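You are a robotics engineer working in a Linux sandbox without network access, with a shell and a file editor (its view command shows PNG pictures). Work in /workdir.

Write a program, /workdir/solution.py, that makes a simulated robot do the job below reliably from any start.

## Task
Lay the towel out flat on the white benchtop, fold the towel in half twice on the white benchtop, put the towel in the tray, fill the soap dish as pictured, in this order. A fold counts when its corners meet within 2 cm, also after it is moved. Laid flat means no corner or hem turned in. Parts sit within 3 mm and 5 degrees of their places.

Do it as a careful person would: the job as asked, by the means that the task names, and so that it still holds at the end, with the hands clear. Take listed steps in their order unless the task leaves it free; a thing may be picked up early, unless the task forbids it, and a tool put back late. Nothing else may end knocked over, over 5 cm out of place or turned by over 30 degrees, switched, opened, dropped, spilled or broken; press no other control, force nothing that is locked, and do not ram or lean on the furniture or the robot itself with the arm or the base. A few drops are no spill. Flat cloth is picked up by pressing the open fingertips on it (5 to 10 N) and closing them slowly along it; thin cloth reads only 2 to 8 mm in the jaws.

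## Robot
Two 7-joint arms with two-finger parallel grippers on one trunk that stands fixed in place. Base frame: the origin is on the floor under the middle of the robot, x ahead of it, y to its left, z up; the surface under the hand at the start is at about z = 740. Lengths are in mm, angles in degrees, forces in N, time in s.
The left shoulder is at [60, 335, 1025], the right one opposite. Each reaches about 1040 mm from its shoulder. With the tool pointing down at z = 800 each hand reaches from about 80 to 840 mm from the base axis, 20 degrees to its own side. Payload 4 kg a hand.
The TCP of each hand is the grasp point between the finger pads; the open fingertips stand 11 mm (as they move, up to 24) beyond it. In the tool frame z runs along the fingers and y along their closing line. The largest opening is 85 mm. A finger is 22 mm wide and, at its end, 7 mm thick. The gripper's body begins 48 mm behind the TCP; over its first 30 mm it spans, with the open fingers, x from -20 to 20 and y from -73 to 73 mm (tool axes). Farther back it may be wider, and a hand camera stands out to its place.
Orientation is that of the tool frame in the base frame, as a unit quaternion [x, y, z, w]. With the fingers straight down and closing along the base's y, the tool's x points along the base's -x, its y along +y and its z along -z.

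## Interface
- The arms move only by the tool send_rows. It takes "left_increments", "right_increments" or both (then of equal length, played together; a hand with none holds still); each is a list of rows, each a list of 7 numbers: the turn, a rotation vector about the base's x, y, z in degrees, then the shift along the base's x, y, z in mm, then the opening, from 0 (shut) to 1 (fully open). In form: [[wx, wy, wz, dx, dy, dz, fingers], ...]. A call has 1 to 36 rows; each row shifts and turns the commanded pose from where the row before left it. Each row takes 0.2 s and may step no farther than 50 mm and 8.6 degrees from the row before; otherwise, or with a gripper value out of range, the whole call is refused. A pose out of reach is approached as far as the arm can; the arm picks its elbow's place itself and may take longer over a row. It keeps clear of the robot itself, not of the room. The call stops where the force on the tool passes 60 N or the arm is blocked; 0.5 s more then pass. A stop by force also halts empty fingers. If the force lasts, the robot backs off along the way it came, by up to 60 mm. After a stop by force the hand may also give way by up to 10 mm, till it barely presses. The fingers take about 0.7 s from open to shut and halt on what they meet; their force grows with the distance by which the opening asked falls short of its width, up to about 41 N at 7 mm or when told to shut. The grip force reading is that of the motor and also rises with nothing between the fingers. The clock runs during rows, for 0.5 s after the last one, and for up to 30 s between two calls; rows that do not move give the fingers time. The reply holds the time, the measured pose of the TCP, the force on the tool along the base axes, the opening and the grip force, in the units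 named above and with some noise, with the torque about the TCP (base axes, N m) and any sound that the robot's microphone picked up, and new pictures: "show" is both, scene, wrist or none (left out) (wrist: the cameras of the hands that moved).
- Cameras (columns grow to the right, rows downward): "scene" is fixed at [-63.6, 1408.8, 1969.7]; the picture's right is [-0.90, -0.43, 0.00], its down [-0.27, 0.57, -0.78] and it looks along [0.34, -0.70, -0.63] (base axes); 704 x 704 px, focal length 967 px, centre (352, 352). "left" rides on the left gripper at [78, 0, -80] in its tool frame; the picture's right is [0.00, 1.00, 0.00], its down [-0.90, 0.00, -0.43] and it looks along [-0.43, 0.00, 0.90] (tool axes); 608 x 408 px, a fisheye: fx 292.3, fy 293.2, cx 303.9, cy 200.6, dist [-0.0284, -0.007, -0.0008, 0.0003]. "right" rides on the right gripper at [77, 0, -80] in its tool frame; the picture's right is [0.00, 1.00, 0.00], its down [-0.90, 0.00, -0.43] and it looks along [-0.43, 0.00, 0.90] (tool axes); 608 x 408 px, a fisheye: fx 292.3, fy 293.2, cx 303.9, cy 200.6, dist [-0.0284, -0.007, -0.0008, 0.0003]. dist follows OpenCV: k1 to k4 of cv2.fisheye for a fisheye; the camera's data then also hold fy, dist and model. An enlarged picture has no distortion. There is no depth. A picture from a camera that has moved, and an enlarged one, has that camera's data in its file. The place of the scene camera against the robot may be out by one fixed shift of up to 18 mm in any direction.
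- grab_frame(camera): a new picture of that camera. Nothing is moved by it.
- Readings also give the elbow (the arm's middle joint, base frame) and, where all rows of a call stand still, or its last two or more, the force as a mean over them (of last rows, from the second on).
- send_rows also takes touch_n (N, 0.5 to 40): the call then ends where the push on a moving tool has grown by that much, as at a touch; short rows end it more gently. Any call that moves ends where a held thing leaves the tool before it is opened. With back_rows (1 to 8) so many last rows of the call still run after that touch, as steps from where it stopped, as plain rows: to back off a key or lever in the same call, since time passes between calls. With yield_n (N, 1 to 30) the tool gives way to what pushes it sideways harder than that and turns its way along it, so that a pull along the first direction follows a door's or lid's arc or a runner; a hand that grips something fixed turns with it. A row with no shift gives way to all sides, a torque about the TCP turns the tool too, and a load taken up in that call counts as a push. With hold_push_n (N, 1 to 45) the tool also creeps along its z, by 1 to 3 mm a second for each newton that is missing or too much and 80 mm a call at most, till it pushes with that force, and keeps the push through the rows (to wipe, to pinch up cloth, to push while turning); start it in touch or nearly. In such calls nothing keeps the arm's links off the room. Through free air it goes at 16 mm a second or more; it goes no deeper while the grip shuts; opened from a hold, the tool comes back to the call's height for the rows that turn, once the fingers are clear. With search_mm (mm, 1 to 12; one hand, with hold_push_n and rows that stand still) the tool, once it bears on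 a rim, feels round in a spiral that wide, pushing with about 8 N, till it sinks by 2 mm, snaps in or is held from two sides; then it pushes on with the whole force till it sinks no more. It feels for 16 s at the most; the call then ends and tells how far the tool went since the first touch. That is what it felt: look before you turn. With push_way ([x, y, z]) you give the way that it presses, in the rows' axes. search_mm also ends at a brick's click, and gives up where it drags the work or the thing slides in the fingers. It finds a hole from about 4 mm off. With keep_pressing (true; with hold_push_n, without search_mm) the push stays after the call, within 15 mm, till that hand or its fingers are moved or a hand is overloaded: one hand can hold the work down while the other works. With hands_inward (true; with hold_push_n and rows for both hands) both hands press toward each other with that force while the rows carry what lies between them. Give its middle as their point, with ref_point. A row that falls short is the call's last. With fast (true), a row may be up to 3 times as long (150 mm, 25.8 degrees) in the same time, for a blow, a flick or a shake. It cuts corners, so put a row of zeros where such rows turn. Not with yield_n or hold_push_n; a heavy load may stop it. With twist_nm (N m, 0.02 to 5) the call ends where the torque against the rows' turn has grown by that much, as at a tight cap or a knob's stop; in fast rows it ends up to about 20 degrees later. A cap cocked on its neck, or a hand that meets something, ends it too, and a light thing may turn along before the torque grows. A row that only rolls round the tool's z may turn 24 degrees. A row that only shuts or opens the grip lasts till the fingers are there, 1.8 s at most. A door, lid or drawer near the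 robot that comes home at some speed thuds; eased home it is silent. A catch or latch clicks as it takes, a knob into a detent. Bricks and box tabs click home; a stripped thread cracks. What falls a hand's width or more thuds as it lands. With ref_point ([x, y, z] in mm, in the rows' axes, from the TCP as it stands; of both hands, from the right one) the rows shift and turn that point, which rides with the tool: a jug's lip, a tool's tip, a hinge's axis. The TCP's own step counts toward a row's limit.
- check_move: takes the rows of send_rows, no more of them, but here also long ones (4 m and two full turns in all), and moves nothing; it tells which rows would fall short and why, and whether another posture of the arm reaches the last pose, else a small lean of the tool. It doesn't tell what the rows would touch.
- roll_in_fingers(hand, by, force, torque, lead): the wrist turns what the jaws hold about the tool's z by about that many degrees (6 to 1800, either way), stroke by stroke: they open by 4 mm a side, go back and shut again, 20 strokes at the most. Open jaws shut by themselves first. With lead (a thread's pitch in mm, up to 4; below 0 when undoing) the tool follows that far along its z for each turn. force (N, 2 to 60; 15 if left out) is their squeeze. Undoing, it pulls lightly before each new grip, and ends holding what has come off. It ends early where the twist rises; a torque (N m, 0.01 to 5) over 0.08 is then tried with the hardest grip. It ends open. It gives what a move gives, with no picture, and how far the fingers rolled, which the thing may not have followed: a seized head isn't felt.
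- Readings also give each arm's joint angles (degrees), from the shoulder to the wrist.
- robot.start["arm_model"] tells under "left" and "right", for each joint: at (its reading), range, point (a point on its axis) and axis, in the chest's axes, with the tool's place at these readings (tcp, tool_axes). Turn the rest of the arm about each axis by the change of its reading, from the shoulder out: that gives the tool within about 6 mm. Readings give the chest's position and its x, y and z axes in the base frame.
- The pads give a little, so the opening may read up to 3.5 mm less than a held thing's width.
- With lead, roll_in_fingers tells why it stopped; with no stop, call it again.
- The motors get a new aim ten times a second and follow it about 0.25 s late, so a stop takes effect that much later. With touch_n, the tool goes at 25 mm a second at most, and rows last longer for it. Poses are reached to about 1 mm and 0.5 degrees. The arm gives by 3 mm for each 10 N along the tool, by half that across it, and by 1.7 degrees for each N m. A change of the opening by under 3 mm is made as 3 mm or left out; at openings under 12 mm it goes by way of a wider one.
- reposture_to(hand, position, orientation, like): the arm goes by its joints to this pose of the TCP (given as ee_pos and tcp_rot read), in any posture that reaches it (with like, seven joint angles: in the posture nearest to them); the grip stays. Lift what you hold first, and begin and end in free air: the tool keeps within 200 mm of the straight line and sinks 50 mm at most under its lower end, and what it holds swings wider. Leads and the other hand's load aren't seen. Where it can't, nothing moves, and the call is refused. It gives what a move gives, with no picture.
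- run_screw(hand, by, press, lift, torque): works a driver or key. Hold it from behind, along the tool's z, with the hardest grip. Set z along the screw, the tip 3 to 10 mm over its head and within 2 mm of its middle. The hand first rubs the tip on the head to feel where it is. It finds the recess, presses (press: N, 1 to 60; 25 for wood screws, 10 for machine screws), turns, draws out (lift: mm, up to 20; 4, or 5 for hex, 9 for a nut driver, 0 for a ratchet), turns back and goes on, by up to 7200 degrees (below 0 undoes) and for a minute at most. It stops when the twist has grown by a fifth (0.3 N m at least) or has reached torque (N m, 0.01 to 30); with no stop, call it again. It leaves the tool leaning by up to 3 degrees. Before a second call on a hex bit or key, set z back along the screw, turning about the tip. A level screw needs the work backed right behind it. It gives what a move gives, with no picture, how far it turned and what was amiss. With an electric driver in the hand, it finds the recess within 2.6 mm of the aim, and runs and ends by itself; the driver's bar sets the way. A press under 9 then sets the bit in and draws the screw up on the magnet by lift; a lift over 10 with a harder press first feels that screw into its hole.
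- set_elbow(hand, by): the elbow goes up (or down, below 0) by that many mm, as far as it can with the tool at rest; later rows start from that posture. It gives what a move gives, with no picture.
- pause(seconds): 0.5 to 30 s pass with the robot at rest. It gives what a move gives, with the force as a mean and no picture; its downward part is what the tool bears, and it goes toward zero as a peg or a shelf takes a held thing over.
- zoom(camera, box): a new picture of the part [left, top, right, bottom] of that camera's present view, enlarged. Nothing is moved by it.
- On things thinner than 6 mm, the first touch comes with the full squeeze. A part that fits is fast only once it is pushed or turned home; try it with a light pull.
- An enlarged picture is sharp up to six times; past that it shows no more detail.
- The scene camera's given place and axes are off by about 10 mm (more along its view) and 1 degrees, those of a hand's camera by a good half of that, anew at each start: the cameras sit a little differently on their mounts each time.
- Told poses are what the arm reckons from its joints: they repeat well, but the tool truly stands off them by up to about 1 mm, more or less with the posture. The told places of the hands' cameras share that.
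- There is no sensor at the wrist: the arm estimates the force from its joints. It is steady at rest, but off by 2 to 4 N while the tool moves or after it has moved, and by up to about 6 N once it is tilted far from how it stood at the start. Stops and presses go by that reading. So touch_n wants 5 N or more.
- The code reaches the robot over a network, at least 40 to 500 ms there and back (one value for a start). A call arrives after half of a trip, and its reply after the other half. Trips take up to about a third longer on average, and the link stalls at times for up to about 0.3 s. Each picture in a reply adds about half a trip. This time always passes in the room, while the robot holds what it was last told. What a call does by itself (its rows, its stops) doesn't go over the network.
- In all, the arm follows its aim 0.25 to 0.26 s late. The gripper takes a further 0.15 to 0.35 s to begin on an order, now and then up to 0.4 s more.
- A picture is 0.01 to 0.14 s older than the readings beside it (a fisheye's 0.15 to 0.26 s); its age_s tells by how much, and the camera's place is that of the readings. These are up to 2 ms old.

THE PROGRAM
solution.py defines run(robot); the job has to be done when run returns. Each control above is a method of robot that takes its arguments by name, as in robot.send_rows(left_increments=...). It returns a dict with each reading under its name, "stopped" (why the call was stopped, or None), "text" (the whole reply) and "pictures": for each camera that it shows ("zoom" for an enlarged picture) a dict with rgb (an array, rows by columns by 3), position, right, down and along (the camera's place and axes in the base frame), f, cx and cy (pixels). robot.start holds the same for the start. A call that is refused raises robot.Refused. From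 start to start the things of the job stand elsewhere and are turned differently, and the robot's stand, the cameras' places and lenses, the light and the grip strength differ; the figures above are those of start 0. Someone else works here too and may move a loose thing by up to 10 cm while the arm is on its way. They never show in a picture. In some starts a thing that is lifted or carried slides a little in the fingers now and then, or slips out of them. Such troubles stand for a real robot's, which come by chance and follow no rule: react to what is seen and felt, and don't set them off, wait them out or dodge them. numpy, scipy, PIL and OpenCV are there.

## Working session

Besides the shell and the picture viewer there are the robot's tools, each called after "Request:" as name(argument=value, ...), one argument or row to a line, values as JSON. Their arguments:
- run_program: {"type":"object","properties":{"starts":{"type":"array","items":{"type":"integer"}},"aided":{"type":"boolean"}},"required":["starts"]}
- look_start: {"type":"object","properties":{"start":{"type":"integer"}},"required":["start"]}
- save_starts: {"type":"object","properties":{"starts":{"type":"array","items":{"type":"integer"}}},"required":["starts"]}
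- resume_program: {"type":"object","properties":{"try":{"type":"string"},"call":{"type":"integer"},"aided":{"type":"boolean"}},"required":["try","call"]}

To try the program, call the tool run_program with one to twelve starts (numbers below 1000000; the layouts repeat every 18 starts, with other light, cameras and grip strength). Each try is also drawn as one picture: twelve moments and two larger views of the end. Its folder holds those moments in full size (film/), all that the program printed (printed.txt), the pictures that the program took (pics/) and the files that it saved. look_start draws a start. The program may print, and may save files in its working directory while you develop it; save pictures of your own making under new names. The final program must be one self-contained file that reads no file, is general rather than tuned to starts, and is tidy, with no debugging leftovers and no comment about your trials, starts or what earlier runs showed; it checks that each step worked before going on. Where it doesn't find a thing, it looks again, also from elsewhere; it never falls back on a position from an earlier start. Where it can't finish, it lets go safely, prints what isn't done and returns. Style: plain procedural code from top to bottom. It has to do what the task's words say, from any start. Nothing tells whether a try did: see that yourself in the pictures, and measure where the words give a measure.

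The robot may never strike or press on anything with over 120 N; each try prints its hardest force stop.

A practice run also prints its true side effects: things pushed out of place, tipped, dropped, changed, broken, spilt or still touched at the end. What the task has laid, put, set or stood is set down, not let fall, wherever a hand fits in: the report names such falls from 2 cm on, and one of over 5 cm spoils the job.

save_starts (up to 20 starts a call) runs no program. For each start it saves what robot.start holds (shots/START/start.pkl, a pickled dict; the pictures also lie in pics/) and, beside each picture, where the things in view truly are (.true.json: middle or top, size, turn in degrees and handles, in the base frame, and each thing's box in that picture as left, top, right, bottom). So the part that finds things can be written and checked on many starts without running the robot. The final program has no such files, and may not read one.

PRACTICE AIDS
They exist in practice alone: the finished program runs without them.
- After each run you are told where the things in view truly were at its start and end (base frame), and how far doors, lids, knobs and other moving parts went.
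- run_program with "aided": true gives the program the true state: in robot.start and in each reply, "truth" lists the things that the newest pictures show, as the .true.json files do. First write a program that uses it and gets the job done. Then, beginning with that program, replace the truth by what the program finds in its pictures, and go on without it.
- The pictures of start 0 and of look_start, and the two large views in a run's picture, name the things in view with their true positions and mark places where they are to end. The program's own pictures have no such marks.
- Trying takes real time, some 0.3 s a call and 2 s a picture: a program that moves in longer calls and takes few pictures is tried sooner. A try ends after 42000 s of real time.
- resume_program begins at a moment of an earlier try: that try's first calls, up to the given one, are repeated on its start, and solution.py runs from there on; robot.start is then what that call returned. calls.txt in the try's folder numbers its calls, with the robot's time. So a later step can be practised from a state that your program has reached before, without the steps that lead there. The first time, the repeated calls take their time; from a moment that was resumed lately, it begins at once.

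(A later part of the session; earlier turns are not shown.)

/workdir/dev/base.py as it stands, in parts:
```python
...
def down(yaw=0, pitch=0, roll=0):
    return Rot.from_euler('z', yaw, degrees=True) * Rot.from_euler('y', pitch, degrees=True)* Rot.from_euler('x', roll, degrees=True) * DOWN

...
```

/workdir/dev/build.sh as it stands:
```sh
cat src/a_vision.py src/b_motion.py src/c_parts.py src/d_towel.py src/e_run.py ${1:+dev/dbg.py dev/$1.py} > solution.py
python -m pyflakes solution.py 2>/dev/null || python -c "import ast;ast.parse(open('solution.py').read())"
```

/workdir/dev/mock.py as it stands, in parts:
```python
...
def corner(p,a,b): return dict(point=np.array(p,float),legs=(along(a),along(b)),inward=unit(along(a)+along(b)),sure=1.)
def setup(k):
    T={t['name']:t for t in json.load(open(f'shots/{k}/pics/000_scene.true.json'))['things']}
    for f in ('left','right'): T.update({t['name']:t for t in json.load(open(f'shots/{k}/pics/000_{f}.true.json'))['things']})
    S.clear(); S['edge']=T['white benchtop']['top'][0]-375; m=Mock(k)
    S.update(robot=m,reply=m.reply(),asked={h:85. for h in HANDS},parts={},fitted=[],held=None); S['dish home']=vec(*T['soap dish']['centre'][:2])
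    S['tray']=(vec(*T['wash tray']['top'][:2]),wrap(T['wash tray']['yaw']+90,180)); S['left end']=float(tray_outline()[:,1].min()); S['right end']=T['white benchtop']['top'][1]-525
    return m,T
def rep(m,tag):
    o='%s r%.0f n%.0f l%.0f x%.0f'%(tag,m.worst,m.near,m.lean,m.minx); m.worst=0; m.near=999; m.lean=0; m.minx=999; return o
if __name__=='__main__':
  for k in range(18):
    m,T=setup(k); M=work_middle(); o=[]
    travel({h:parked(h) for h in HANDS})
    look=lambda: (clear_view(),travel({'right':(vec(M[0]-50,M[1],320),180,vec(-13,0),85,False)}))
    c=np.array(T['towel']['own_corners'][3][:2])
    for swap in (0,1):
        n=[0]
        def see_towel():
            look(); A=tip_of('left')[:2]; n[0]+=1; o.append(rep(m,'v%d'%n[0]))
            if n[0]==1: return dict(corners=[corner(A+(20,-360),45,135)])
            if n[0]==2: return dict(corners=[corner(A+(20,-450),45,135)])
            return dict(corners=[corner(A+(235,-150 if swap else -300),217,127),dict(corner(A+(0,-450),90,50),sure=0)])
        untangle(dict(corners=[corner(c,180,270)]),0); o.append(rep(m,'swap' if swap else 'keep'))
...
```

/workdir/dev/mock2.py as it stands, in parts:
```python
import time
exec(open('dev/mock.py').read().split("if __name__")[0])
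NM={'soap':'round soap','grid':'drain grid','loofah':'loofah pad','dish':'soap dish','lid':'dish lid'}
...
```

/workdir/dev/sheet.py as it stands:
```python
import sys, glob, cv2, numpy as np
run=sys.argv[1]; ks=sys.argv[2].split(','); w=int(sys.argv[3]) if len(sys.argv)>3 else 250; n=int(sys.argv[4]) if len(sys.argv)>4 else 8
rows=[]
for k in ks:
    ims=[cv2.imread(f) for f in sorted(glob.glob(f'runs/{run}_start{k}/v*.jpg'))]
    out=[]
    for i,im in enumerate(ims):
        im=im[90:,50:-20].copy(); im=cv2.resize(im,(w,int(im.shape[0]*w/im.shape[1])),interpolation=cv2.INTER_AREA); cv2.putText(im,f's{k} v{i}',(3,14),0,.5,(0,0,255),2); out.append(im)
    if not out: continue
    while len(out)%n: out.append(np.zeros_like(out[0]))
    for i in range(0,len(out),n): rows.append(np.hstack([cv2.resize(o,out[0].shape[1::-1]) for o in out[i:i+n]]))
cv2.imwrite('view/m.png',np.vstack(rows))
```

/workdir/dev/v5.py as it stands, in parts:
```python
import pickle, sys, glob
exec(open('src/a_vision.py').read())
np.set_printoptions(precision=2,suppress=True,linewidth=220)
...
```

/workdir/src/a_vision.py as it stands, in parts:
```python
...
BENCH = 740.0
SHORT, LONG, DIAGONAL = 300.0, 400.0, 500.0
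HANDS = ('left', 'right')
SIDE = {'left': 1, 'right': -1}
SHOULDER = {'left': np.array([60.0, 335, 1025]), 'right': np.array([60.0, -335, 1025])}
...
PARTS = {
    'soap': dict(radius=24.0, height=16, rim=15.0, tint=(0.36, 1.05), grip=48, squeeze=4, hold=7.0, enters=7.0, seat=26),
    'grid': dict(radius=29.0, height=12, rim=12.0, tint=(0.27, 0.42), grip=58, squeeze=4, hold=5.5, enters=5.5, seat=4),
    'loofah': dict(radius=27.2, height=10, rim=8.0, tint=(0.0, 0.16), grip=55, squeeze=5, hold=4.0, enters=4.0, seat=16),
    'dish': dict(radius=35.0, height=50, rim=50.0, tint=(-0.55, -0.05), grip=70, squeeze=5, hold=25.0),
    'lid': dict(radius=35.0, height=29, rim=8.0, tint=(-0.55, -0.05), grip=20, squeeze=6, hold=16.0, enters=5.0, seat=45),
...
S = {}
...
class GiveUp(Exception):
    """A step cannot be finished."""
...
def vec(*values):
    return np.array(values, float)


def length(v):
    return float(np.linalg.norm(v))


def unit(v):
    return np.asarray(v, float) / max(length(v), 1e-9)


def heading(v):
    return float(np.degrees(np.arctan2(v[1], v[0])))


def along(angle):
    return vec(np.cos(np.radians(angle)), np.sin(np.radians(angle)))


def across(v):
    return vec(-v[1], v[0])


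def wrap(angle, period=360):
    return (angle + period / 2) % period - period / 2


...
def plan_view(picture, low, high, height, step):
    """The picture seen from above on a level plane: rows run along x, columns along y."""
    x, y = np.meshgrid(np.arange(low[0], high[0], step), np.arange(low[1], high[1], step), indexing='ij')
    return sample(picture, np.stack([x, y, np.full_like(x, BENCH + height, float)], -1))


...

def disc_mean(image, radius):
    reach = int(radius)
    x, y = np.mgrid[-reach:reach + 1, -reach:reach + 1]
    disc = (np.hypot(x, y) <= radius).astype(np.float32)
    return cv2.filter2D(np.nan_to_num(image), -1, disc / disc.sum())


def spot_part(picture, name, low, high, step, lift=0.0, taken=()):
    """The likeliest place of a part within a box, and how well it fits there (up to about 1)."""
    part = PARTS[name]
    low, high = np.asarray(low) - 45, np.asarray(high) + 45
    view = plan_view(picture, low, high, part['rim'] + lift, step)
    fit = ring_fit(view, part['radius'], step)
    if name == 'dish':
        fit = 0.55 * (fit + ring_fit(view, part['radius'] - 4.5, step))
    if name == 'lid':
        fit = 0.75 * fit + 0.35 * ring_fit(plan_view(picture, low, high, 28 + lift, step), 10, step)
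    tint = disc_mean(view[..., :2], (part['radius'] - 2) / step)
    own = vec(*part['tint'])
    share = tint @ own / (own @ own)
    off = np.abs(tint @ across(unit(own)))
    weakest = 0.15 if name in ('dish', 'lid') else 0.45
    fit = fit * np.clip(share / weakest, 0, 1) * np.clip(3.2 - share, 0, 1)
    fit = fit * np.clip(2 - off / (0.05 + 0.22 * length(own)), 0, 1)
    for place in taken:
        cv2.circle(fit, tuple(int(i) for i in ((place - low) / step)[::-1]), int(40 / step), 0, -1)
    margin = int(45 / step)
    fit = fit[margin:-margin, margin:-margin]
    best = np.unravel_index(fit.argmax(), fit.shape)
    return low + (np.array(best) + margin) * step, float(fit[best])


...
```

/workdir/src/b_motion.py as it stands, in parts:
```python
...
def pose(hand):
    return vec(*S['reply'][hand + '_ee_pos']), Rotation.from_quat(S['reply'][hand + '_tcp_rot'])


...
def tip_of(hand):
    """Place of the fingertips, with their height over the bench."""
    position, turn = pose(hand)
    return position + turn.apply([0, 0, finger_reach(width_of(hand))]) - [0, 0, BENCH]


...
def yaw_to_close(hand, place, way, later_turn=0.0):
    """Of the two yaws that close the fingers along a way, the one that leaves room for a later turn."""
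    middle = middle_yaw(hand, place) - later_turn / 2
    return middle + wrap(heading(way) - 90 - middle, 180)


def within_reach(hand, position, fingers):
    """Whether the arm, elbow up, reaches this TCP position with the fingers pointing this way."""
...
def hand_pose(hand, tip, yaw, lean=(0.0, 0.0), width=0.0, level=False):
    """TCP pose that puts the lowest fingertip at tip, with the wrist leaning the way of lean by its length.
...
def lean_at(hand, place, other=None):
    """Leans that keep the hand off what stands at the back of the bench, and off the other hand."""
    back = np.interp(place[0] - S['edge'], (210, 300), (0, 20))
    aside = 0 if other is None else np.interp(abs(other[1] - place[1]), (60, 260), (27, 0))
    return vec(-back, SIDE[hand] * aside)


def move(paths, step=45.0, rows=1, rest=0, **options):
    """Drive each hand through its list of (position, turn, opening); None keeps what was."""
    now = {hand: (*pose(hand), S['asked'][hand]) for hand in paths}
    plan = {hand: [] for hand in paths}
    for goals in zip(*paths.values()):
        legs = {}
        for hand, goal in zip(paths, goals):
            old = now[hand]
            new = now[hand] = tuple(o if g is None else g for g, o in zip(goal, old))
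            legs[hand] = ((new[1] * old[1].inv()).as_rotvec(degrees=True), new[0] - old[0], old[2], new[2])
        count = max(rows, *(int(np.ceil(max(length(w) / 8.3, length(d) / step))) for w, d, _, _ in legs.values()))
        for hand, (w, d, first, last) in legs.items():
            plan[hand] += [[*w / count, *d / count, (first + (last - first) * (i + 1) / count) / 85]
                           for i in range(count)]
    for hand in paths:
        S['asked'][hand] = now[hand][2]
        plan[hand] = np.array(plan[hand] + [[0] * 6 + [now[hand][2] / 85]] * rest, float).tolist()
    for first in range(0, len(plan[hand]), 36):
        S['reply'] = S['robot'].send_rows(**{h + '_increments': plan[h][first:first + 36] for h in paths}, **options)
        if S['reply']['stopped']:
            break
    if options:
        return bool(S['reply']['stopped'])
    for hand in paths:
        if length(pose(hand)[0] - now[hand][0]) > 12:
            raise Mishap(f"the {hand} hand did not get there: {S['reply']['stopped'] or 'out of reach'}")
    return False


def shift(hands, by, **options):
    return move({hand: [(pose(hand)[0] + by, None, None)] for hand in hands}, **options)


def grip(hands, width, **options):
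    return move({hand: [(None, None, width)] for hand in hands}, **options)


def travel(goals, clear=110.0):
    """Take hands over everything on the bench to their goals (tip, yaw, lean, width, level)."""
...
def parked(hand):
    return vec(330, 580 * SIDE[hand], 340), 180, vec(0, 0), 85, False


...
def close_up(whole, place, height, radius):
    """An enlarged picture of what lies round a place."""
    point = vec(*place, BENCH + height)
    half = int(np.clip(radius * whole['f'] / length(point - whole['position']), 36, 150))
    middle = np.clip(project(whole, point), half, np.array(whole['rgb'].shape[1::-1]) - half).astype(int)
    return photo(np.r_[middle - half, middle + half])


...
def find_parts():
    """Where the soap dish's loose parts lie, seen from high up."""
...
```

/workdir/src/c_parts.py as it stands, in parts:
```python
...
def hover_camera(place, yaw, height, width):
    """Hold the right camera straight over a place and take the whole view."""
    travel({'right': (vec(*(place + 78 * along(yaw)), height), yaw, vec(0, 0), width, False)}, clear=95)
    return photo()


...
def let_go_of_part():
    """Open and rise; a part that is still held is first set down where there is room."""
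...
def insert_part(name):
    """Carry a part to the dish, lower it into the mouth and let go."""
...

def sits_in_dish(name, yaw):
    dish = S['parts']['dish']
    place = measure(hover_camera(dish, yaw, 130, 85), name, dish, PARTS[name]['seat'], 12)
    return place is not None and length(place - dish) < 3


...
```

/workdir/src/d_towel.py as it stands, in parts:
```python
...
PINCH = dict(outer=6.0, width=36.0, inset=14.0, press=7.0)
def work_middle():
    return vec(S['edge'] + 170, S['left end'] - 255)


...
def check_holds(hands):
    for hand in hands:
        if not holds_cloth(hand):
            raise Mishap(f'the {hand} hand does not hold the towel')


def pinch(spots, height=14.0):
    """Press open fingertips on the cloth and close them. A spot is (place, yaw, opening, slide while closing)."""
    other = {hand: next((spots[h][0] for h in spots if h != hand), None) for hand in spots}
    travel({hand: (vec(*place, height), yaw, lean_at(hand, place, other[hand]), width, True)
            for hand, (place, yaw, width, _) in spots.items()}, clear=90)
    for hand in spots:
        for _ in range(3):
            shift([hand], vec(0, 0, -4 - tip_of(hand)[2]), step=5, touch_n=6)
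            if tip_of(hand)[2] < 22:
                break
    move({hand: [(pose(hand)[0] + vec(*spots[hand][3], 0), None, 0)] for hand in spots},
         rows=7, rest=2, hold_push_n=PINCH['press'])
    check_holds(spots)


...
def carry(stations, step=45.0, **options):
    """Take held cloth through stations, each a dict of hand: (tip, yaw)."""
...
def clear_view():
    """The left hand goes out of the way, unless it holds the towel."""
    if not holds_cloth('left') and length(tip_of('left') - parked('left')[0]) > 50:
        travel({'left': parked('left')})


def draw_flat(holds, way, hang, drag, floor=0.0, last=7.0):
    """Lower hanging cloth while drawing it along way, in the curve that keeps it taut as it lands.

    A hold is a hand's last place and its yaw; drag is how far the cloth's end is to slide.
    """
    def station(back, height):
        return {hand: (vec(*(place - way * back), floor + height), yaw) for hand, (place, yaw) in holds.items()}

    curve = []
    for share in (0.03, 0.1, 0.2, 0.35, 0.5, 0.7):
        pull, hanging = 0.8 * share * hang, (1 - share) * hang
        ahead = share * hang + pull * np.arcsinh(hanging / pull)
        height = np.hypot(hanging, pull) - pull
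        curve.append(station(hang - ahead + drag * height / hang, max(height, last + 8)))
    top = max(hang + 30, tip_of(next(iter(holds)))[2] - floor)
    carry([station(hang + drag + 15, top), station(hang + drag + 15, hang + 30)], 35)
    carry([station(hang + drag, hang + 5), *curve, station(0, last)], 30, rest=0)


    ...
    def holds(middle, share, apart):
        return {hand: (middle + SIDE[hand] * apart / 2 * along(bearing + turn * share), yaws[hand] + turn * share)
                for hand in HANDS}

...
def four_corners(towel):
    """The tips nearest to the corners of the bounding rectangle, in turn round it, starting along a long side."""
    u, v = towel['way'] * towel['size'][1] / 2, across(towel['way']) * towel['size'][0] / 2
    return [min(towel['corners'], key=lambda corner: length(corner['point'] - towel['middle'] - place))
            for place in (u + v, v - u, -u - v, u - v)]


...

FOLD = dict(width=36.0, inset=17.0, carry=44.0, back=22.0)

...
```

```bash
cd /workdir; python - <<'E'
import re
s=open('src/d_towel.py').read()
s=s[:s.index('FOLD = dict(')]
s=s.replace('''def pinch(spots, height=14.0):
    """Press open fingertips on the cloth and close them. A spot is (place, yaw, opening, slide while closing)."""
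    other = {hand: next((spots[h][0] for h in spots if h != hand), None) for hand in spots}
    travel({hand: (vec(*place, height), yaw, lean_at(hand, place, other[hand]), width, True)
            for hand, (place, yaw, width, _) in spots.items()}, clear=90)
''','''def pinch(spots, height=14.0, leans=None, level=True):
    """Press open fingertips on the cloth and close them. A spot is (place, yaw, opening, slide while closing)."""
    other = {hand: next((spots[h][0] for h in spots if h != hand), None) for hand in spots}
    leans = leans or {hand: lean_at(hand, spots[hand][0], other[hand]) for hand in spots}
    goals = {hand: (vec(*place, height), yaw, leans[hand], width, level)
             for hand, (place, yaw, width, _) in spots.items()}
    apart = {hand: (tip + vec(0, 70 * SIDE[hand] * (len(spots) - 1), 60), *rest) for hand, (tip, *rest) in goals.items()}
    if len(spots) == 2 and length(other['left'] - other['right']) < 170:
        travel(apart, clear=90)
        move({hand: [(*hand_pose(hand, *goal), None)] for hand, goal in goals.items()}, step=30)
    else:
        travel(goals, clear=90)
''').replace("hold_push_n=PINCH['press'])","hold_push_n=PINCH['press'], push_way=[0, 0, -1])")
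s=s.replace('''def draw_flat(holds, way, hang, drag, floor=0.0, last=7.0):
    """Lower hanging cloth while drawing it along way, in the curve that keeps it taut as it lands.

    A hold is a hand's last place and its yaw; drag is how far the cloth's end is to slide.
    """
    def station(back, height):
        return {hand: (vec(*(place - way * back), floor + height), yaw) for hand, (place, yaw) in holds.items()}

    curve = []
    for share in (0.03, 0.1, 0.2, 0.35, 0.5, 0.7):
        pull, hanging = 0.8 * share * hang, (1 - share) * hang
        ahead = share * hang + pull * np.arcsinh(hanging / pull)
        height = np.hypot(hanging, pull) - pull
        curve.append(station(hang - ahead + drag * height / hang, max(height, last + 8)))
    top = max(hang + 30, tip_of(next(iter(holds)))[2] - floor)
    carry([station(hang + drag + 15, top), station(hang + drag + 15, hang + 30)], 35)
    carry([station(hang + drag, hang + 5), *curve, station(0, last)], 30, rest=0)
''','''def laying_curve(hang, drag, last):
    """The path that keeps hanging cloth taut as it lands: how far the grip is from its goal, and how high."""
    curve = [(hang + drag, hang + 5)]
    for share in (0.03, 0.1, 0.2, 0.35, 0.5, 0.7):
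        pull, hanging = 0.8 * share * hang, (1 - share) * hang
        ahead = share * hang + pull * np.arcsinh(hanging / pull)
        height = np.hypot(hanging, pull) - pull
        curve.append((hang - ahead + drag * height / hang, max(height, last + 8)))
    return curve + [(0, last)]


def draw_flat(holds, way, hang, drag, last=7.0):
    """Lower hanging cloth while drawing it along way. A hold is a hand's last place and its yaw."""
    def station(back, height):
        return {hand: (vec(*(place - way * back), height), yaw) for hand, (place, yaw) in holds.items()}

    top = max(hang + 30, tip_of(next(iter(holds)))[2])
    carry([station(hang + drag + 15, top), station(hang + drag + 15, hang + 30)], 35)
    carry([station(*point) for point in laying_curve(hang, drag, last)], 30)
''')
s+='''FOLD = dict(first=28.0, second=36.0, inset=17.0, inset2=15.0, bias1=3.0, bias2=3.0, stretch=4.0, tilt=0.0,
            third=44.0, deep=34.0, slide=1.0, scoop=0.0, drag=40.0)


def carry_crease(stations, step=30.0):
    """Move both hands as one with the crease they hold. A station is its middle, its heading and its least tilt.

    The hands tilt about the crease, toward the robot, as far as they must to reach.
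    """
    middle, bearing, poses = S['crease']
    paths = {hand: [] for hand in HANDS}
    for place, goal, least in stations:
        spin = Rotation.from_euler('z', goal - bearing, degrees=True)
        for tilt in np.arange(least, 70):
            turn = Rotation.from_rotvec(vec(*along(goal), 0) * -tilt, degrees=True) * spin
            new = {hand: (place + [0, 0, BENCH] + turn.apply(position - middle), turn * rotation, None)
                   for hand, (position, rotation) in poses.items()}
            if abs(goal - 90) > 45 or all(within_reach(h, p, r.apply([0, 0, 1])) for h, (p, r, _) in new.items()):
                break
        for hand in HANDS:
            paths[hand].append(new[hand])
    move(paths, step)
    check_holds(HANDS)


def take_crease(stretch):
    """Note how the hands hold a crease, a little further apart than now. Gives its middle and heading."""
    left, right = tip_of('left'), tip_of('right')
    middle, way = (left + right) / 2, unit((left - right)[:2])
    bearing = 90 + wrap(heading(way) - 90)
    poses = {hand: (pose(hand)[0] + vec(*way, 0) * SIDE[hand] * stretch / 2, pose(hand)[1]) for hand in HANDS}
    S['crease'] = middle + [0, 0, BENCH], bearing, poses
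    return middle[:2], bearing


def lay_crease(end, bearing, hang, drag, last, floor=0.0):
    """Lay down what hangs from the crease, drawing it toward the robot till the crease lies at end, and let go."""
    way = along(bearing - 90)
    carry_crease([(vec(*(end + way * (hang + drag)), floor + hang + 55), bearing, 0)], 35)
    carry_crease([(vec(*(end + way * back), floor + height), bearing, FOLD['tilt'] * (1 - height / (hang + 5)))
                  for back, height in laying_curve(hang, drag, last)], 25)
    move({hand: [(pose(hand)[0] + vec(*(-way * 12), 20 * np.sin(np.radians(FOLD['tilt']))), None, 40)] for hand in HANDS}, rows=5, rest=1)
    shift(HANDS, vec(*(-way * 8), 60), step=20)
    shift(['left'], vec(0, 120, 30))


def line_ends(towel, through, way, inset):
    """Where a line through the towel comes within inset of its outline, by hand; way points to the left hand."""
    steps = np.arange(0, 260.0)
    return {hand: through + SIDE[hand] * way * (max(s for s in steps if cv2.pointPolygonTest(
        towel['outline'], tuple(map(float, through + SIDE[hand] * way * s)), False) > 0 or s == 0) - inset)
            for hand in HANDS}


def fold_lengthwise(towel):
    """Pinch both ends of the long middle line, so that the halves hang together, and lay them down."""
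    a, b, c, d = (corner['point'] for corner in four_corners(towel))
    way = unit(a + d - b - c) * np.sign((a + d - b - c)[1])
    places = line_ends(towel, (a + b + c + d) / 4 - across(way) * FOLD['bias1'], way, FOLD['inset'])
    pinch({hand: (places[hand], yaw_to_close(hand, places[hand], across(way), 90 - heading(way)), FOLD['first'], vec(0, 0))
           for hand in HANDS})
    middle, bearing = take_crease(0)
    carry_crease([(vec(*middle, SHORT / 2 + 30), bearing, 0)], 20)
    lay_crease(vec(max(S['edge'] + 35, min(S['edge'] + 130, 440)), work_middle()[1]), 90, SHORT / 2 - 12, 40, 7)


def fold_across(towel):
    """Pinch both sides of the strip's middle, so that its halves hang together, and lay them down."""
    far = 'left' if towel['middle'][1] > 0 else 'right'
    outward = across(towel['way']) * np.sign(across(towel['way'])[0])
    way = outward * SIDE[far]
    places = line_ends(towel, towel['middle'] - across(way) * FOLD['bias2'], way, FOLD['inset2'])
    pinch({hand: (places[hand], 180 + heading(outward), FOLD['second'], vec(0, 0)) for hand in HANDS}, 20,
          {hand: outward * (10 if hand == far else -28) for hand in HANDS})
    middle, bearing = take_crease(FOLD['stretch'])
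    top = LONG / 2 + 30
    carry_crease([(vec(*middle, top), bearing, 0)], 20)
    carry_crease([(vec(*middle, top), goal, 0) for goal in np.linspace(bearing, 90, 7)])
    lay_crease(vec(S['edge'] + 65, work_middle()[1] + 60), 90, LONG / 2 - 15, FOLD['drag'], 14)


def put_in_tray(towel):
    """Lift the folded towel by its last crease and lay it along the tray."""
    inward = towel['way'] * np.sign(towel['way'][0])
    way = across(inward)
    edge = line_ends(towel, towel['middle'], inward, 0)['right']
    width, deep = FOLD['third'], FOLD['deep']
    places = line_ends(towel, edge + inward * 25, way, FOLD['inset2'])
    middle, bearing = S['tray']
    goal = middle - along(bearing + 90) * 12
    aside = (goal - SHOULDER['right'][:2]) @ along(bearing + 90) - 62
    leans = {'left': way * 8 - inward * FOLD['scoop'], 'right': -way * np.interp(aside, (800, 900), (28, 42)) - inward * FOLD['scoop']}
    pinch({hand: (places[hand] + inward * (deep - width / 2 - 25), 180 + heading(way), width,
                  inward * (width / 2 - 5) * FOLD['slide']) for hand in HANDS}, 30, leans, not FOLD['scoop'])
    start, first = take_crease(FOLD['stretch'])
    hang = LONG / 2 - 15
    carry_crease([(vec(*(start + inward * 40), 90), first, 0), (vec(*(start + inward * 110), hang + 70), first, 0)], 20)
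    carry_crease([(vec(*(start + inward * 110 + (goal - start - inward * 110) * t), hang + 70), first + (bearing + 90 - first) * t, 0)
                  for t in (0.3, 0.6, 1.0)], 35)
    lay_crease(goal - along(bearing) * 92, bearing + 90, hang, 0, 14, 6)
'''
open('src/d_towel.py','w').write(s)
s=open('src/b_motion.py').read()
s=s.replace("- now[hand][0]) > 12","- now[hand][0]) > 20")
open('src/b_motion.py','w').write(s)
s=open('src/a_vision.py').read()
s=s.replace('''def disc_mean(image, radius):
    reach = int(radius)
    x, y = np.mgrid[-reach:reach + 1, -reach:reach + 1]
    disc = (np.hypot(x, y) <= radius).astype(np.float32)''','''def disc_mean(image, radius, hole):
    reach = int(radius)
    x, y = np.mgrid[-reach:reach + 1, -reach:reach + 1]
    disc = ((hole <= np.hypot(x, y)) & (np.hypot(x, y) <= radius)).astype(np.float32)''').replace("(part['radius'] - 2) / step)","(part['radius'] - 1) / step, 30 / step if name == 'dish' else 0)")
open('src/a_vision.py','w').write(s)
s=open('src/c_parts.py').read()
s=s[:s.index('def sits_in_dish')]+'''def look_in_dish(name, yaw):
    dish = S['parts']['dish']
    whole = hover_camera(dish, yaw, 130, 85)
    picture = close_up(whole, dish, 50, 60)
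    top = PARTS[name]['seat'] + PARTS[name]['rim']
    return np.nanmedian(plan_view(picture, dish - 14, dish + 14, top, 0.5), axis=(0, 1)), spot_part(picture, name, dish - 10, dish + 10, 0.7, PARTS[name]['seat'])


def fill_dish():
    for name in ('grid', 'loofah', 'soap', 'lid'):
        for _ in range(6):
            try:
                look_in_dish(name, insert_part(name))
                break
            except Mishap:
                let_go_of_part()
                find_parts()
        else:
            raise GiveUp(f'the {name} could not be put in')
        S['fitted'].append(name)
        del S['parts'][name]
'''
s=s.replace("enters=5.5, seat=4","enters=5.5, seat=5")
open('src/c_parts.py','w').write(s)
s=open('dev/mock.py').read()
s=s[:s.index("if __name__")]+'''if __name__=='__main__':
  for k in range(18):
    m,T=setup(k); M=work_middle(); o=[]
    travel({h:parked(h) for h in HANDS})
    look=lambda: (grip(HANDS,40),clear_view(),travel({'right':(vec(M[0]-50,M[1],320),180,vec(-13,0),85,False)}))
    def rect(c,a,b,w):
        u=along(w); P=[c+u*i*b/2+across(u)*j*a/2 for i,j in ((1,1),(1,-1),(-1,-1),(-1,1))]
        return dict(middle=c,way=u,size=vec(a,b),corners=[corner(p,0,90) for p in P],outline=np.float32(P))
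    look(); rep(m,''); fold_lengthwise(rect(M+(5,-8),300,400,93)); o.append(rep(m,'f1')); x=tip_of('right')[0]+10+75
    look(); fold_across(rect(vec(x,M[1]),155,400,91)); o.append(rep(m,'f2')); c=tip_of('right')[:2]+(110,62)
    look(); put_in_tray(rect(c,155,205,2)); o.append(rep(m,'tray'))
    print(k,' | '.join(o),int(m.t))
'''
open('dev/mock.py','w').write(s)
E
sed -i 's/enters=5.5, seat=4/enters=5.5, seat=5/; s/enters=4.0, seat=16/enters=4.0, seat=17/; s/enters=7.0, seat=26/enters=7.0, seat=27/' src/a_vision.py
python dev/mock.py
```

```text
0 f1 r643 n365 l13 x330 | f2 r698 n139 l28 x285 | tray r703 n137 l65 x330 90
1 f1 r700 n366 l13 x330 | f2 r701 n139 l29 x305 | tray r700 n137 l31 x330 90
2 f1 r674 n366 l13 x330 | f2 r662 n139 l28 x285 | tray r700 n137 l37 x330 90
3 f1 r683 n365 l13 x330 | f2 r688 n139 l28 x285 | tray r703 n137 l42 x330 90
4 f1 r618 n364 l13 x323 | f2 r657 n139 l28 x250 | tray r702 n137 l31 x307 89
5 f1 r600 n366 l13 x273 | f2 r594 n139 l28 x200 | tray r585 n137 l28 x245 90
6 f1 r654 n366 l13 x330 | f2 r694 n139 l28 x285 | tray r703 n137 l30 x330 90
7 f1 r628 n365 l13 x330 | f2 r712 n139 l28 x285 | tray r703 n137 l66 x330 89
8 f1 r643 n364 l13 x330 | f2 r699 n139 l28 x285 | tray r702 n137 l38 x330 89
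9 f1 r637 n365 l13 x330 | f2 r697 n139 l28 x285 | tray r703 n141 l50 x330 90
10 f1 r641 n365 l13 x330 | f2 r694 n139 l28 x285 | tray r702 n137 l31 x330 89
11 f1 r638 n365 l13 x330 | f2 r698 n139 l28 x285 | tray r703 n137 l45 x330 89
12 f1 r686 n365 l13 x330 | f2 r654 n139 l28 x285 | tray r703 n137 l29 x330 90
13 f1 r687 n365 l13 x330 | f2 r653 n139 l28 x285 | tray r682 n137 l28 x328 90
14 f1 r630 n365 l13 x323 | f2 r644 n139 l28 x250 | tray r703 n137 l32 x307 90
15 f1 r639 n365 l13 x330 | f2 r694 n139 l28 x285 | tray r703 n137 l49 x330 89
16 f1 r569 n364 l13 x273 | f2 r626 n139 l28 x200 | tray r702 n137 l36 x266 89
17 f1 r684 n365 l13 x330 | f2 r655 n139 l28 x285 | tray r690 n137 l28 x330 90
```

```bash
cd /workdir; python dev/sheet.py 011 6,14,16,17 215 7; for k in 6 14 16 17; do echo s$k; sed '/fold_lengthwise/,$d' runs/011_start$k/log.txt | grep -E "VIEW|> (spread|untangle|draw_out|put_towel)|!!|is_flat" | sed -E 's/^ *([0-9.]+) #[0-9]+ //; s/size.*gap ([0-9.]+) true.*\)\) ([01]\.[0-9]+) .*/\2/; s/> (spread|untangle|draw_out|put_towel_down).*/\1/; s/is_flat.*-> (\w+).*/\1/; s/\) L\(.*//' | tr '\n' ';'; echo; done
```

```text
s6
!! pick_part Mishap('the loofah is not in the fingers';VIEW 0 0.32;False;untangle;draw_out;VIEW 1 0.31;draw_out;VIEW 2 0.44;draw_out;VIEW 3 0.47;VIEW 4 0.51;spread;VIEW 5 0.51;False;untangle;draw_out;VIEW 6 0.47;VIEW 7 0.50;spread;VIEW 8 0.44;False;untangle;draw_out;VIEW 9 0.41;draw_out;VIEW 10 0.50;VIEW 11 0.55;spread;VIEW 12 0.84;False;untangle;draw_out;VIEW 13 0.55;VIEW 14 0.55;spread;VIEW 15 0.53;False;untangle;draw_out;!! carry Mishap('the left hand did not get there: stopped in row 17 (left hand): the held thing left the tool; the commanded pose is now the measured one';put_towel_down;    t = lay_flat(); print('FLAT', VIEWS[0]);put_towel_down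;
s14
VIEW 0 0.30;False;untangle;draw_out;VIEW 1 0.37;VIEW 2 0.49;spread;!! pinch Mishap('the right hand does not hold the towel';put_towel_down;VIEW 3 0.50;False;untangle;draw_out;VIEW 4 0.49;VIEW 5 0.48;spread;VIEW 6 0.94;False;spread;VIEW 7 0.96;False;spread;VIEW 8 0.96;False;spread;    t = lay_flat(); print('FLAT', VIEWS[0]);put_towel_down;
s16
!! pick_part Mishap('the lid is not in the fingers';VIEW 0 0.28;False;untangle;draw_out;VIEW 1 0.46;!! carry Mishap('the left hand did not get there: out of reach';put_towel_down;VIEW 2 0.57;False;spread;!! carry Mishap('the left hand does not hold the towel';put_towel_down;VIEW 3 0.40;False;untangle;draw_out;VIEW 4 0.22;draw_out;VIEW 5 0.30;draw_out;VIEW 6 0.42;!! pinch Mishap('the right hand does not hold the towel';put_towel_down;VIEW 7 0.34;False;untangle;draw_out;VIEW 8 0.26;draw_out;VIEW 9 0.35;draw_out;VIEW 10 0.44;VIEW 11 0.62;spread;VIEW 12 0.98;True;
s17
VIEW 0 0.27;False;untangle;draw_out;VIEW 1 0.35;draw_out;VIEW 2 0.50;VIEW 3 0.67;spread;VIEW 4 0.60;False;untangle;draw_out;VIEW 5 0.52;VIEW 6 0.57;spread;VIEW 7 0.56;False;untangle;draw_out;VIEW 8 0.51;!! pinch Mishap('the right hand does not hold the towel';put_towel_down;VIEW 9 0.36;False;untangle;draw_out;VIEW 10 0.46;VIEW 11 0.37;spread;VIEW 12 0.98;True;
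```

View /workdir/view/m.png

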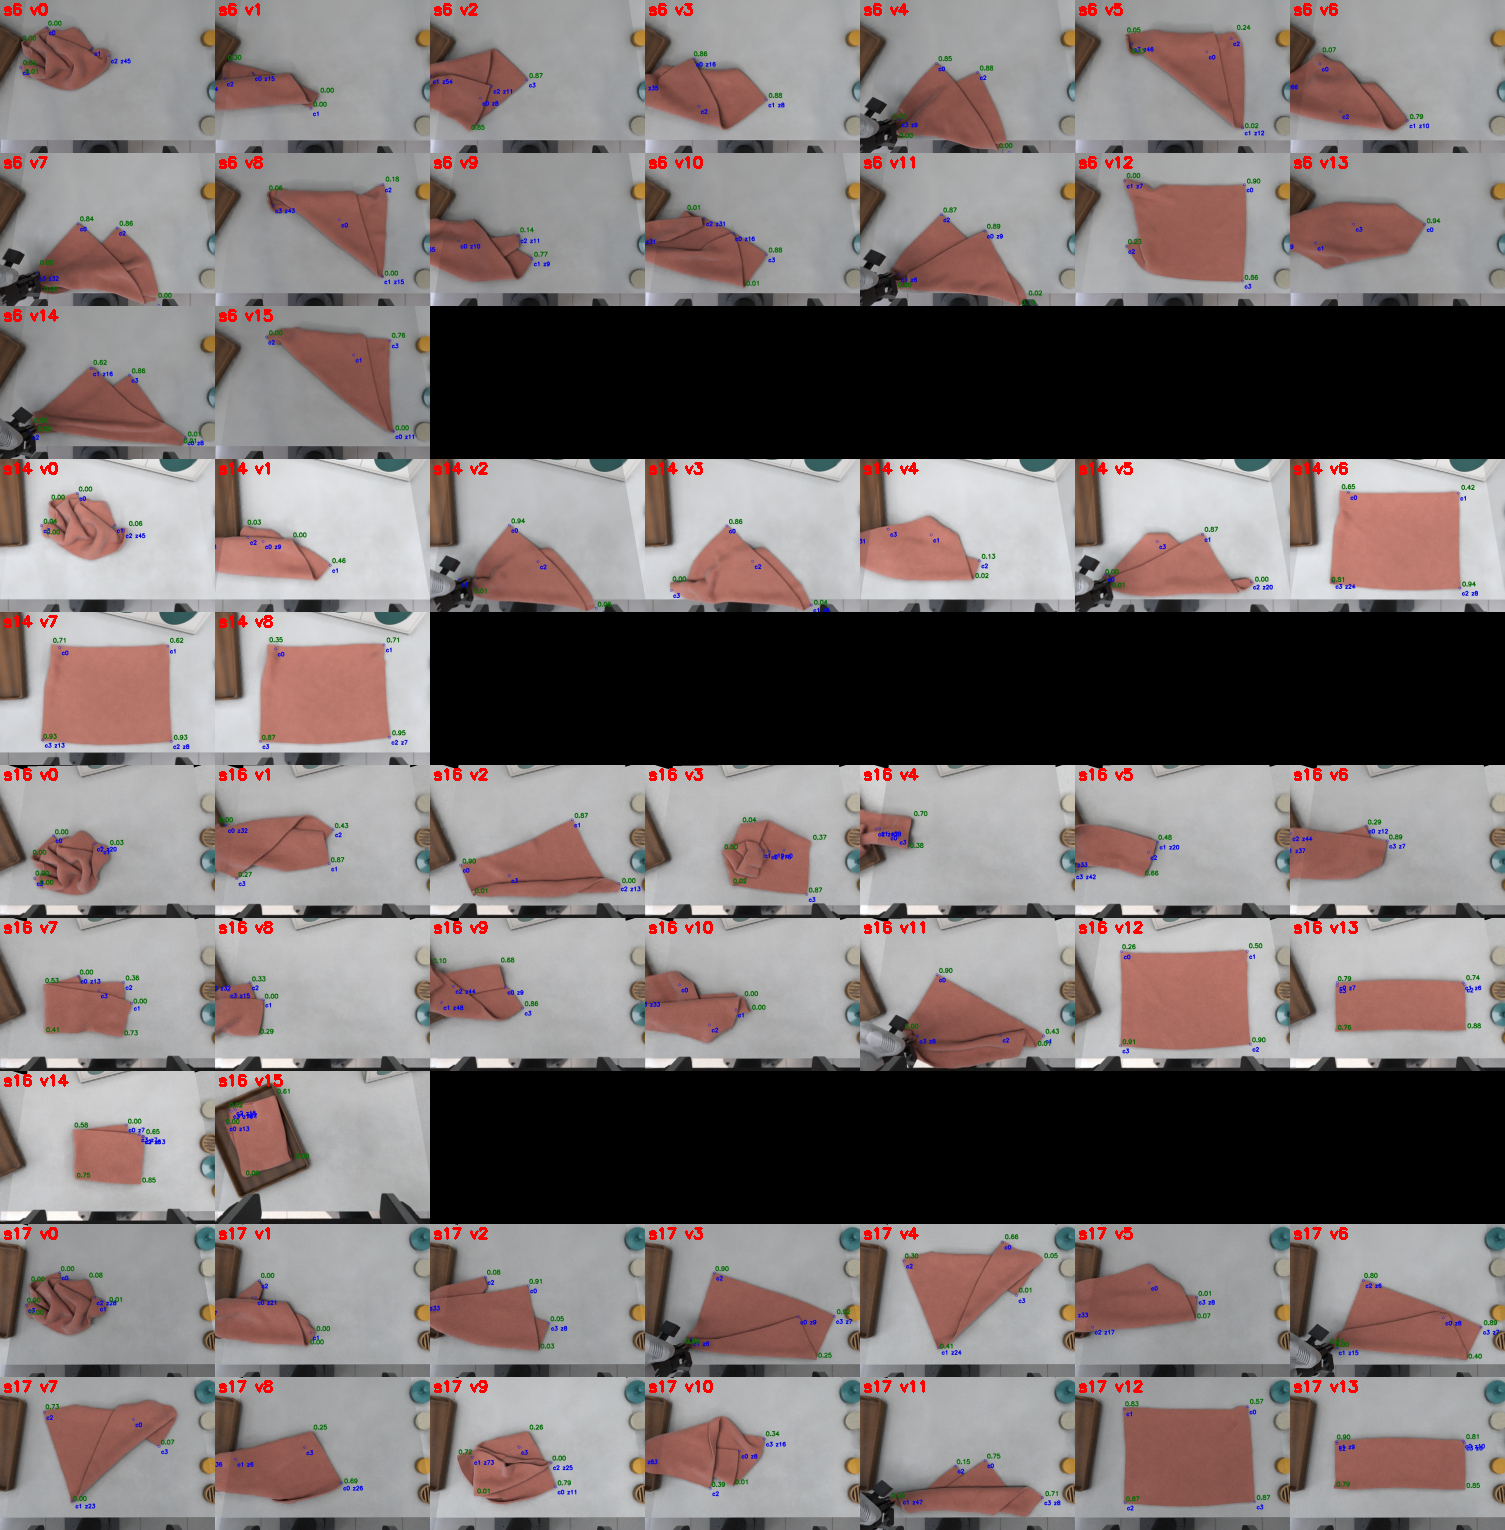

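```bash
cd /workdir; for k in 16 5; do echo s$k; sed '/fold_lengthwise/,$d' runs/011_start$k/log.txt | grep -E -B5 "!! (carry|pinch)" | grep -v -E "VIEW|is_flat|release" | cut -c1-330; done; echo; grep -h " lay_by_two" runs/011_start*/log.txt | sed -E 's/.*lay_by_two //' | cut -c1-140
```

```text
s16
 152.4 #65 carry  -> False L(394,333,41.2) w2.4 F(0,-1,1) R(332,-580,340) w85.2 F(0,1,0)
 165.2 #70 pinch ({right:((457,-46.6),146,36.0,(8.5,12.4))},25) -> None L(394,333,41.9) w2.4 F(0,0,0) R(467,-32.3,4.6) w6.8 F(-1,2,8)
 168.4 #71 carry  -> False L(393,127,380) w2.4 F(-2,0,2) R(392,-232,375) w6.4 F(-2,-1,0)
 175.7 #73 carry  -> False L(566,168,274) w2.4 F(-1,-1,0) R(566,-272,275) w3.2 F(-2,4,-1)
 180.4 #74 !! carry Mishap('the left hand did not get there: out of reach') L(282,168,18.4) w2.4 F(0,0,3) R(288,-271,26.1) w3.2 F(0,2,0) (20.7,29.8,-20.4,137,35.5,17.9,-31.0) (23.6,24.3,12.1,145,-24.1,12.3,-35.0)
--
 194.4 #81 > spread ({left:{point:(345,194) inward:(-0.41,-0.91) sure:0.90 square:True} right:{point:(485,-150) inward:(-0.95,0.33) sure:0.87 square:True}},{left:(345,194) right:(485,-150)})
 205.2 #85 pinch ({left:((340,166),200,36.0,(5.2,-14.1)) right:((463,-134),204,36.0,(-6.2,13.7))},25) -> None L(346,153,3.3) w4.4 F(-2,3,8) R(457,-121,5.3) w6.8 F(0,0,5)
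 208.3 #86 carry  -> False L(395,87.5,338) w3.6 F(-1,0,1) R(393,-191,337) w5.6 F(-3,0,0)
 214.3 #88 !! carry Mishap('the left hand does not hold the towel') L(134,118,316) w0.0 F(0,0,2) R(134,-221,316) w5.2 F(0,0,0) (12.2,-16.5,-40.7,109,-10.8,83.6,-48.2) (37.0,-25.9,-8.8,118,-3.6,88.0,-42.6)
--
 331.6 #122 pinch ({left:((411,75.5),157,52.0,(9.1,21.1))},65) -> None L(420,94.9,9.1) w8.8 F(-1,-1,6) R(329,-581,340) w85.2 F(-1,1,-1)
 335.0 #123 carry  -> False L(394,-50.0,501) w8.4 F(0,0,1) R(329,-581,340) w85.2 F(-1,0,0)
 337.1 #124 carry  -> False L(394,-238,506) w8.0 F(0,1,1) R(329,-581,340) w85.2 F(0,1,0)
 343.4 #125 carry  -> False L(394,333,41.9) w8.0 F(0,1,1) R(329,-581,340) w85.2 F(0,1,0)
 354.3 #130 !! pinch Mishap('the right hand does not hold the towel') L(393,333,42.3) w8.0 F(-1,-1,0) R(414,31.0,5.1) w0.0 F(-1,-1,7) (14.7,28.3,20.8,126,-21.2,28.7,52.6) (43.6,45.9,-2.60,93.6,2.60,40.5,-58.4)
s5
 128.0 #56 carry  -> False L(394,256,41.5) w5.9 F(0,0,0) R(331,-580,340) w85.3 F(-1,0,0)
 139.9 #61 pinch ({right:((418,-140),138,36.0,(10.1,11.1))},25) -> None L(394,256,41.8) w5.9 F(1,0,1) R(428,-130,3.8) w8.1 F(-2,-2,8)
 143.1 #62 carry  -> False L(394,57.6,380) w5.9 F(0,1,1) R(394,-314,378) w3.5 F(0,0,0)
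 150.1 #64 carry  -> False L(565,103,275) w6.5 F(0,-5,1) R(566,-362,274) w3.5 F(0,4,0)
 153.9 #65 !! carry Mishap('the left hand did not get there: out of reach') L(283,105,18.1) w6.5 F(1,-4,1) R(286,-363,26.5) w3.5 F(0,4,0) (26.5,33.1,-24.8,130,34.9,23.4,-45.1) (-14.0,24.3,-6.9,145,14.7,11.2,-53.6)
--
 192.7 #79 carry  -> False L(394,257,41.8) w4.3 F(0,-1,1) R(330,-581,339) w84.8 F(0,0,0)
 203.4 #84 pinch ({right:((322,-136),186,36.0,(-1.65,14.9))},25) -> None L(394,257,42.0) w4.3 F(0,0,0) R(322,-121,7.2) w3.2 F(0,0,6)
 206.8 #85 carry  -> False L(394,55.6,379) w4.1 F(1,-2,0) R(392,-315,377) w3.2 F(0,0,0)
 213.4 #87 carry  -> False L(566,86.1,274) w4.3 F(0,-2,1) R(566,-344,274) w2.7 F(-1,3,0)
 217.3 #88 !! carry Mishap('the left hand did not get there: out of reach') L(283,87.0,18.7) w4.3 F(1,-1,1) R(286,-344,26.5) w2.7 F(0,2,0) (34.6,32.5,-17.5,127,25.2,23.4,-53.7) (-20.9,25.9,-22.4,145,43.7,14.2,-24.6)

(240,(-1.00,0.00),470,380) -> 420 L(380,169,9.5) w5.2 F(1,0,6) R(378,-253,7.4) w7.2 F(0,2,4)
(286,(1.00,0.00),355,440) -> 325 L(638,120,11.8) w3.6 F(0,2,0) R(638,-205,11.2) w4.4 F(-1,2,2)
(240,(-1.00,0.00),470,380) -> 423 L(393,45.5,9.9) w3.5 F(1,0,4) R(391,-379,8.2) w3.1 F(1,2,8)
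(286,(1.00,0.00),355,440) -> 280 L(650,-26.3,12.0) w3.5 F(-1,0,2) R(649,-307,11.5) w3.5 F(-1,0,0)
(286,(-1.00,0.00),355,340) -> 331 L(367,-1.66,7.2) w6.3 F(0,0,0) R(366,-333,6.3) w7.3 F(0,1,0)
(240,(-1.00,0.00),470,380) -> 432 L(380,50.1,10.1) w4.8 F(2,0,9) R(378,-382,7.7) w4.4 F(0,0,0)
(286,(1.00,0.00),355,440) -> 327 L(638,-2.51,11.6) w2.7 F(0,0,0) R(638,-330,11.2) w3.7 F(0,0,-1)
(240,(-1.00,0.00),470,380) -> 443 L(327,121,9.0) w6.8 F(0,0,3) R(326,-322,6.8) w4.0 F(0,2,0)
(240,(-1.00,0.00),470,380) -> 469 L(327,134,8.3) w4.4 F(0,-1,3) R(326,-335,8.6) w2.9 F(2,2,4)
(286,(1.00,0.00),355,440) -> 314 L(586,55.6,11.6) w4.4 F(-2,0,2) R(586,-258,11.2) w3.3 F(0,0,1)
(286,(1.00,0.00),355,340) -> 301 L(586,50.6,11.1) w14.3 F(0,0,0) R(586,-252,11.4) w5.9 F(0,0,-1)
(286,(1.00,0.00),355,340) -> 289 L(586,44.6,10.5) w14.7 F(-1,0,0) R(586,-245,10.2) w4.8 F(0,0,0)
(286,(-1.00,0.00),355,340) -> 328 L(303,63.8,7.3) w5.9 F(0,0,0) R(303,-264,7.5) w3.5 F(2,0,5)
(240,(-1.00,0.00),470,380) -> 448 L(380,266,9.7) w6.0 F(0,-3,5) R(379,-183,7.2) w6.0 F(0,2,2)
(286,(1.00,0.00),355,340) -> 320 L(638,202,11.8) w3.2 F(0,-2,2) R(639,-120,10.7) w4.8 F(0,0,2)
(240,(-1.00,0.00),470,380) -> 373 L(277,134,8.1) w6.0 F(1,-1,4) R(278,-238,8.7) w7.6 F(0,3,8)
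(286,(1.00,0.00),355,340) -> 336 L(535,116,9.5) w3.2 F(0,0,0) R(536,-220,10.0) w4.4 F(-1,2,0)
(240,(-1.00,0.00),470,380) -> 413 L(379,49.6,8.9) w6.5 F(0,-3,5) R(376,-366,7.5) w2.1 F(0,4,2)
(286,(1.00,0.00),355,440) -> 354 L(636,19.3,10.8) w3.9 F(-1,-2,1) R(636,-335,13.0) w6.5 F(-1,-1,3)
(240,(-1.00,0.00),470,380) -> 420 L(379,53.7,9.5) w3.1 F(0,-3,6) R(376,-367,8.2) w3.9 F(1,2,1)
(286,(1.00,0.00),355,340) -> 354 L(636,19.6,11.4) w6.0 F(-2,-1,2) R(636,-334,13.4) w6.8 F(-2,1,3)
(240,(-1.00,0.00),470,380) -> 467 L(376,77.0,6.8) w2.3 F(-1,-1,3) R(376,-391,7.1) w5.2 F(0,0,0)
(286,(1.00,0.00),355,440) -> 304 L(637,-5.9,10.9) w2.3 F(-2,-2,1) R(636,-309,10.7) w3.6 F(-2,1,1)
(240,(-1.00,0.00),470,380) -> 466 L(328,159,9.0) w4.8 F(0,-2,4) R(326,-307,8.8) w5.2 F(0,2,2)
(240,(-1.00,0.00),470,380) -> 467 L(277,106,7.9) w6.5 F(2,-2,2) R(282,-362,15.1) w5.1 F(0,3,0)
(286,(1.00,0.00),355,440) -> 310 L(536,25.7,10.7) w5.9 F(-2,-2,2) R(535,-283,10.8) w3.5 F(0,0,0)
(240,(-1.00,0.00),470,380) -> 468 L(428,143,8.8) w5.7 F(1,-5,3) R(427,-326,8.5) w3.9 F(1,3,-2)
(286,(1.00,0.00),355,440) -> 289 L(686,51.5,12.9) w5.7 F(0,-2,5) R(687,-235,14.0) w2.7 F(0,0,3)
(240,(-1.00,0.00),470,380) -> 453 L(426,135,7.7) w7.5 F(5,-1,2) R(426,-319,7.4) w3.9 F(0,1,0)
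(286,(1.00,0.00),355,440) -> 297 L(686,56.9,10.9) w7.2 F(1,-2,3) R(687,-241,11.5) w5.7 F(0,1,0)
(240,(-1.00,0.00),470,380) -> 469 L(428,143,7.8) w3.9 F(2,-2,5) R(425,-326,7.4) w3.3 F(-1,2,-1)
(286,(1.00,0.00),355,440) -> 301 L(687,58.1,13.3) w3.9 F(-1,-1,6) R(686,-241,10.5) w3.6 F(1,0,-1)
(240,(-1.00,0.00),470,380) -> 468 L(426,143,7.5) w3.3 F(1,-2,3) R(426,-325,7.0) w3.6 F(1,1,1)
(286,(1.00,0.00),355,440) -> 326 L(687,72.0,10.4) w3.3 F(-1,-2,2) R(686,-255,10.8) w3.3 F(0,0,0)
(240,(-1.00,0.00),470,380) -> 417 L(428,211,10.2) w6.8 F(3,-3,6) R(428,-208,10.4) w6.5 F(1,5,2)
(286,(1.00,0.00),355,440) -> 331 L(687,168,10.8) w5.1 F(0,-2,1) R(686,-164,11.4) w4.1 F(0,3,-1)
(240,(-1.00,0.00),470,380) -> 450 L(427,257,9.8) w9.2 F(2,-1,5) R(426,-194,7.5) w5.3 F(-1,0,2)
(240,(-1.00,0.00),470,380) -> 470 L(425,266,7.8) w3.6 F(0,-2,0) R(426,-204,6.8) w3.2 F(0,2,-1)
(286,(1.00,0.00),355,340) -> 325 L(687,194,10.5) w3.6 F(0,-3,-1) R(686,-131,9.9) w4.1 F(-1,0,1)
```

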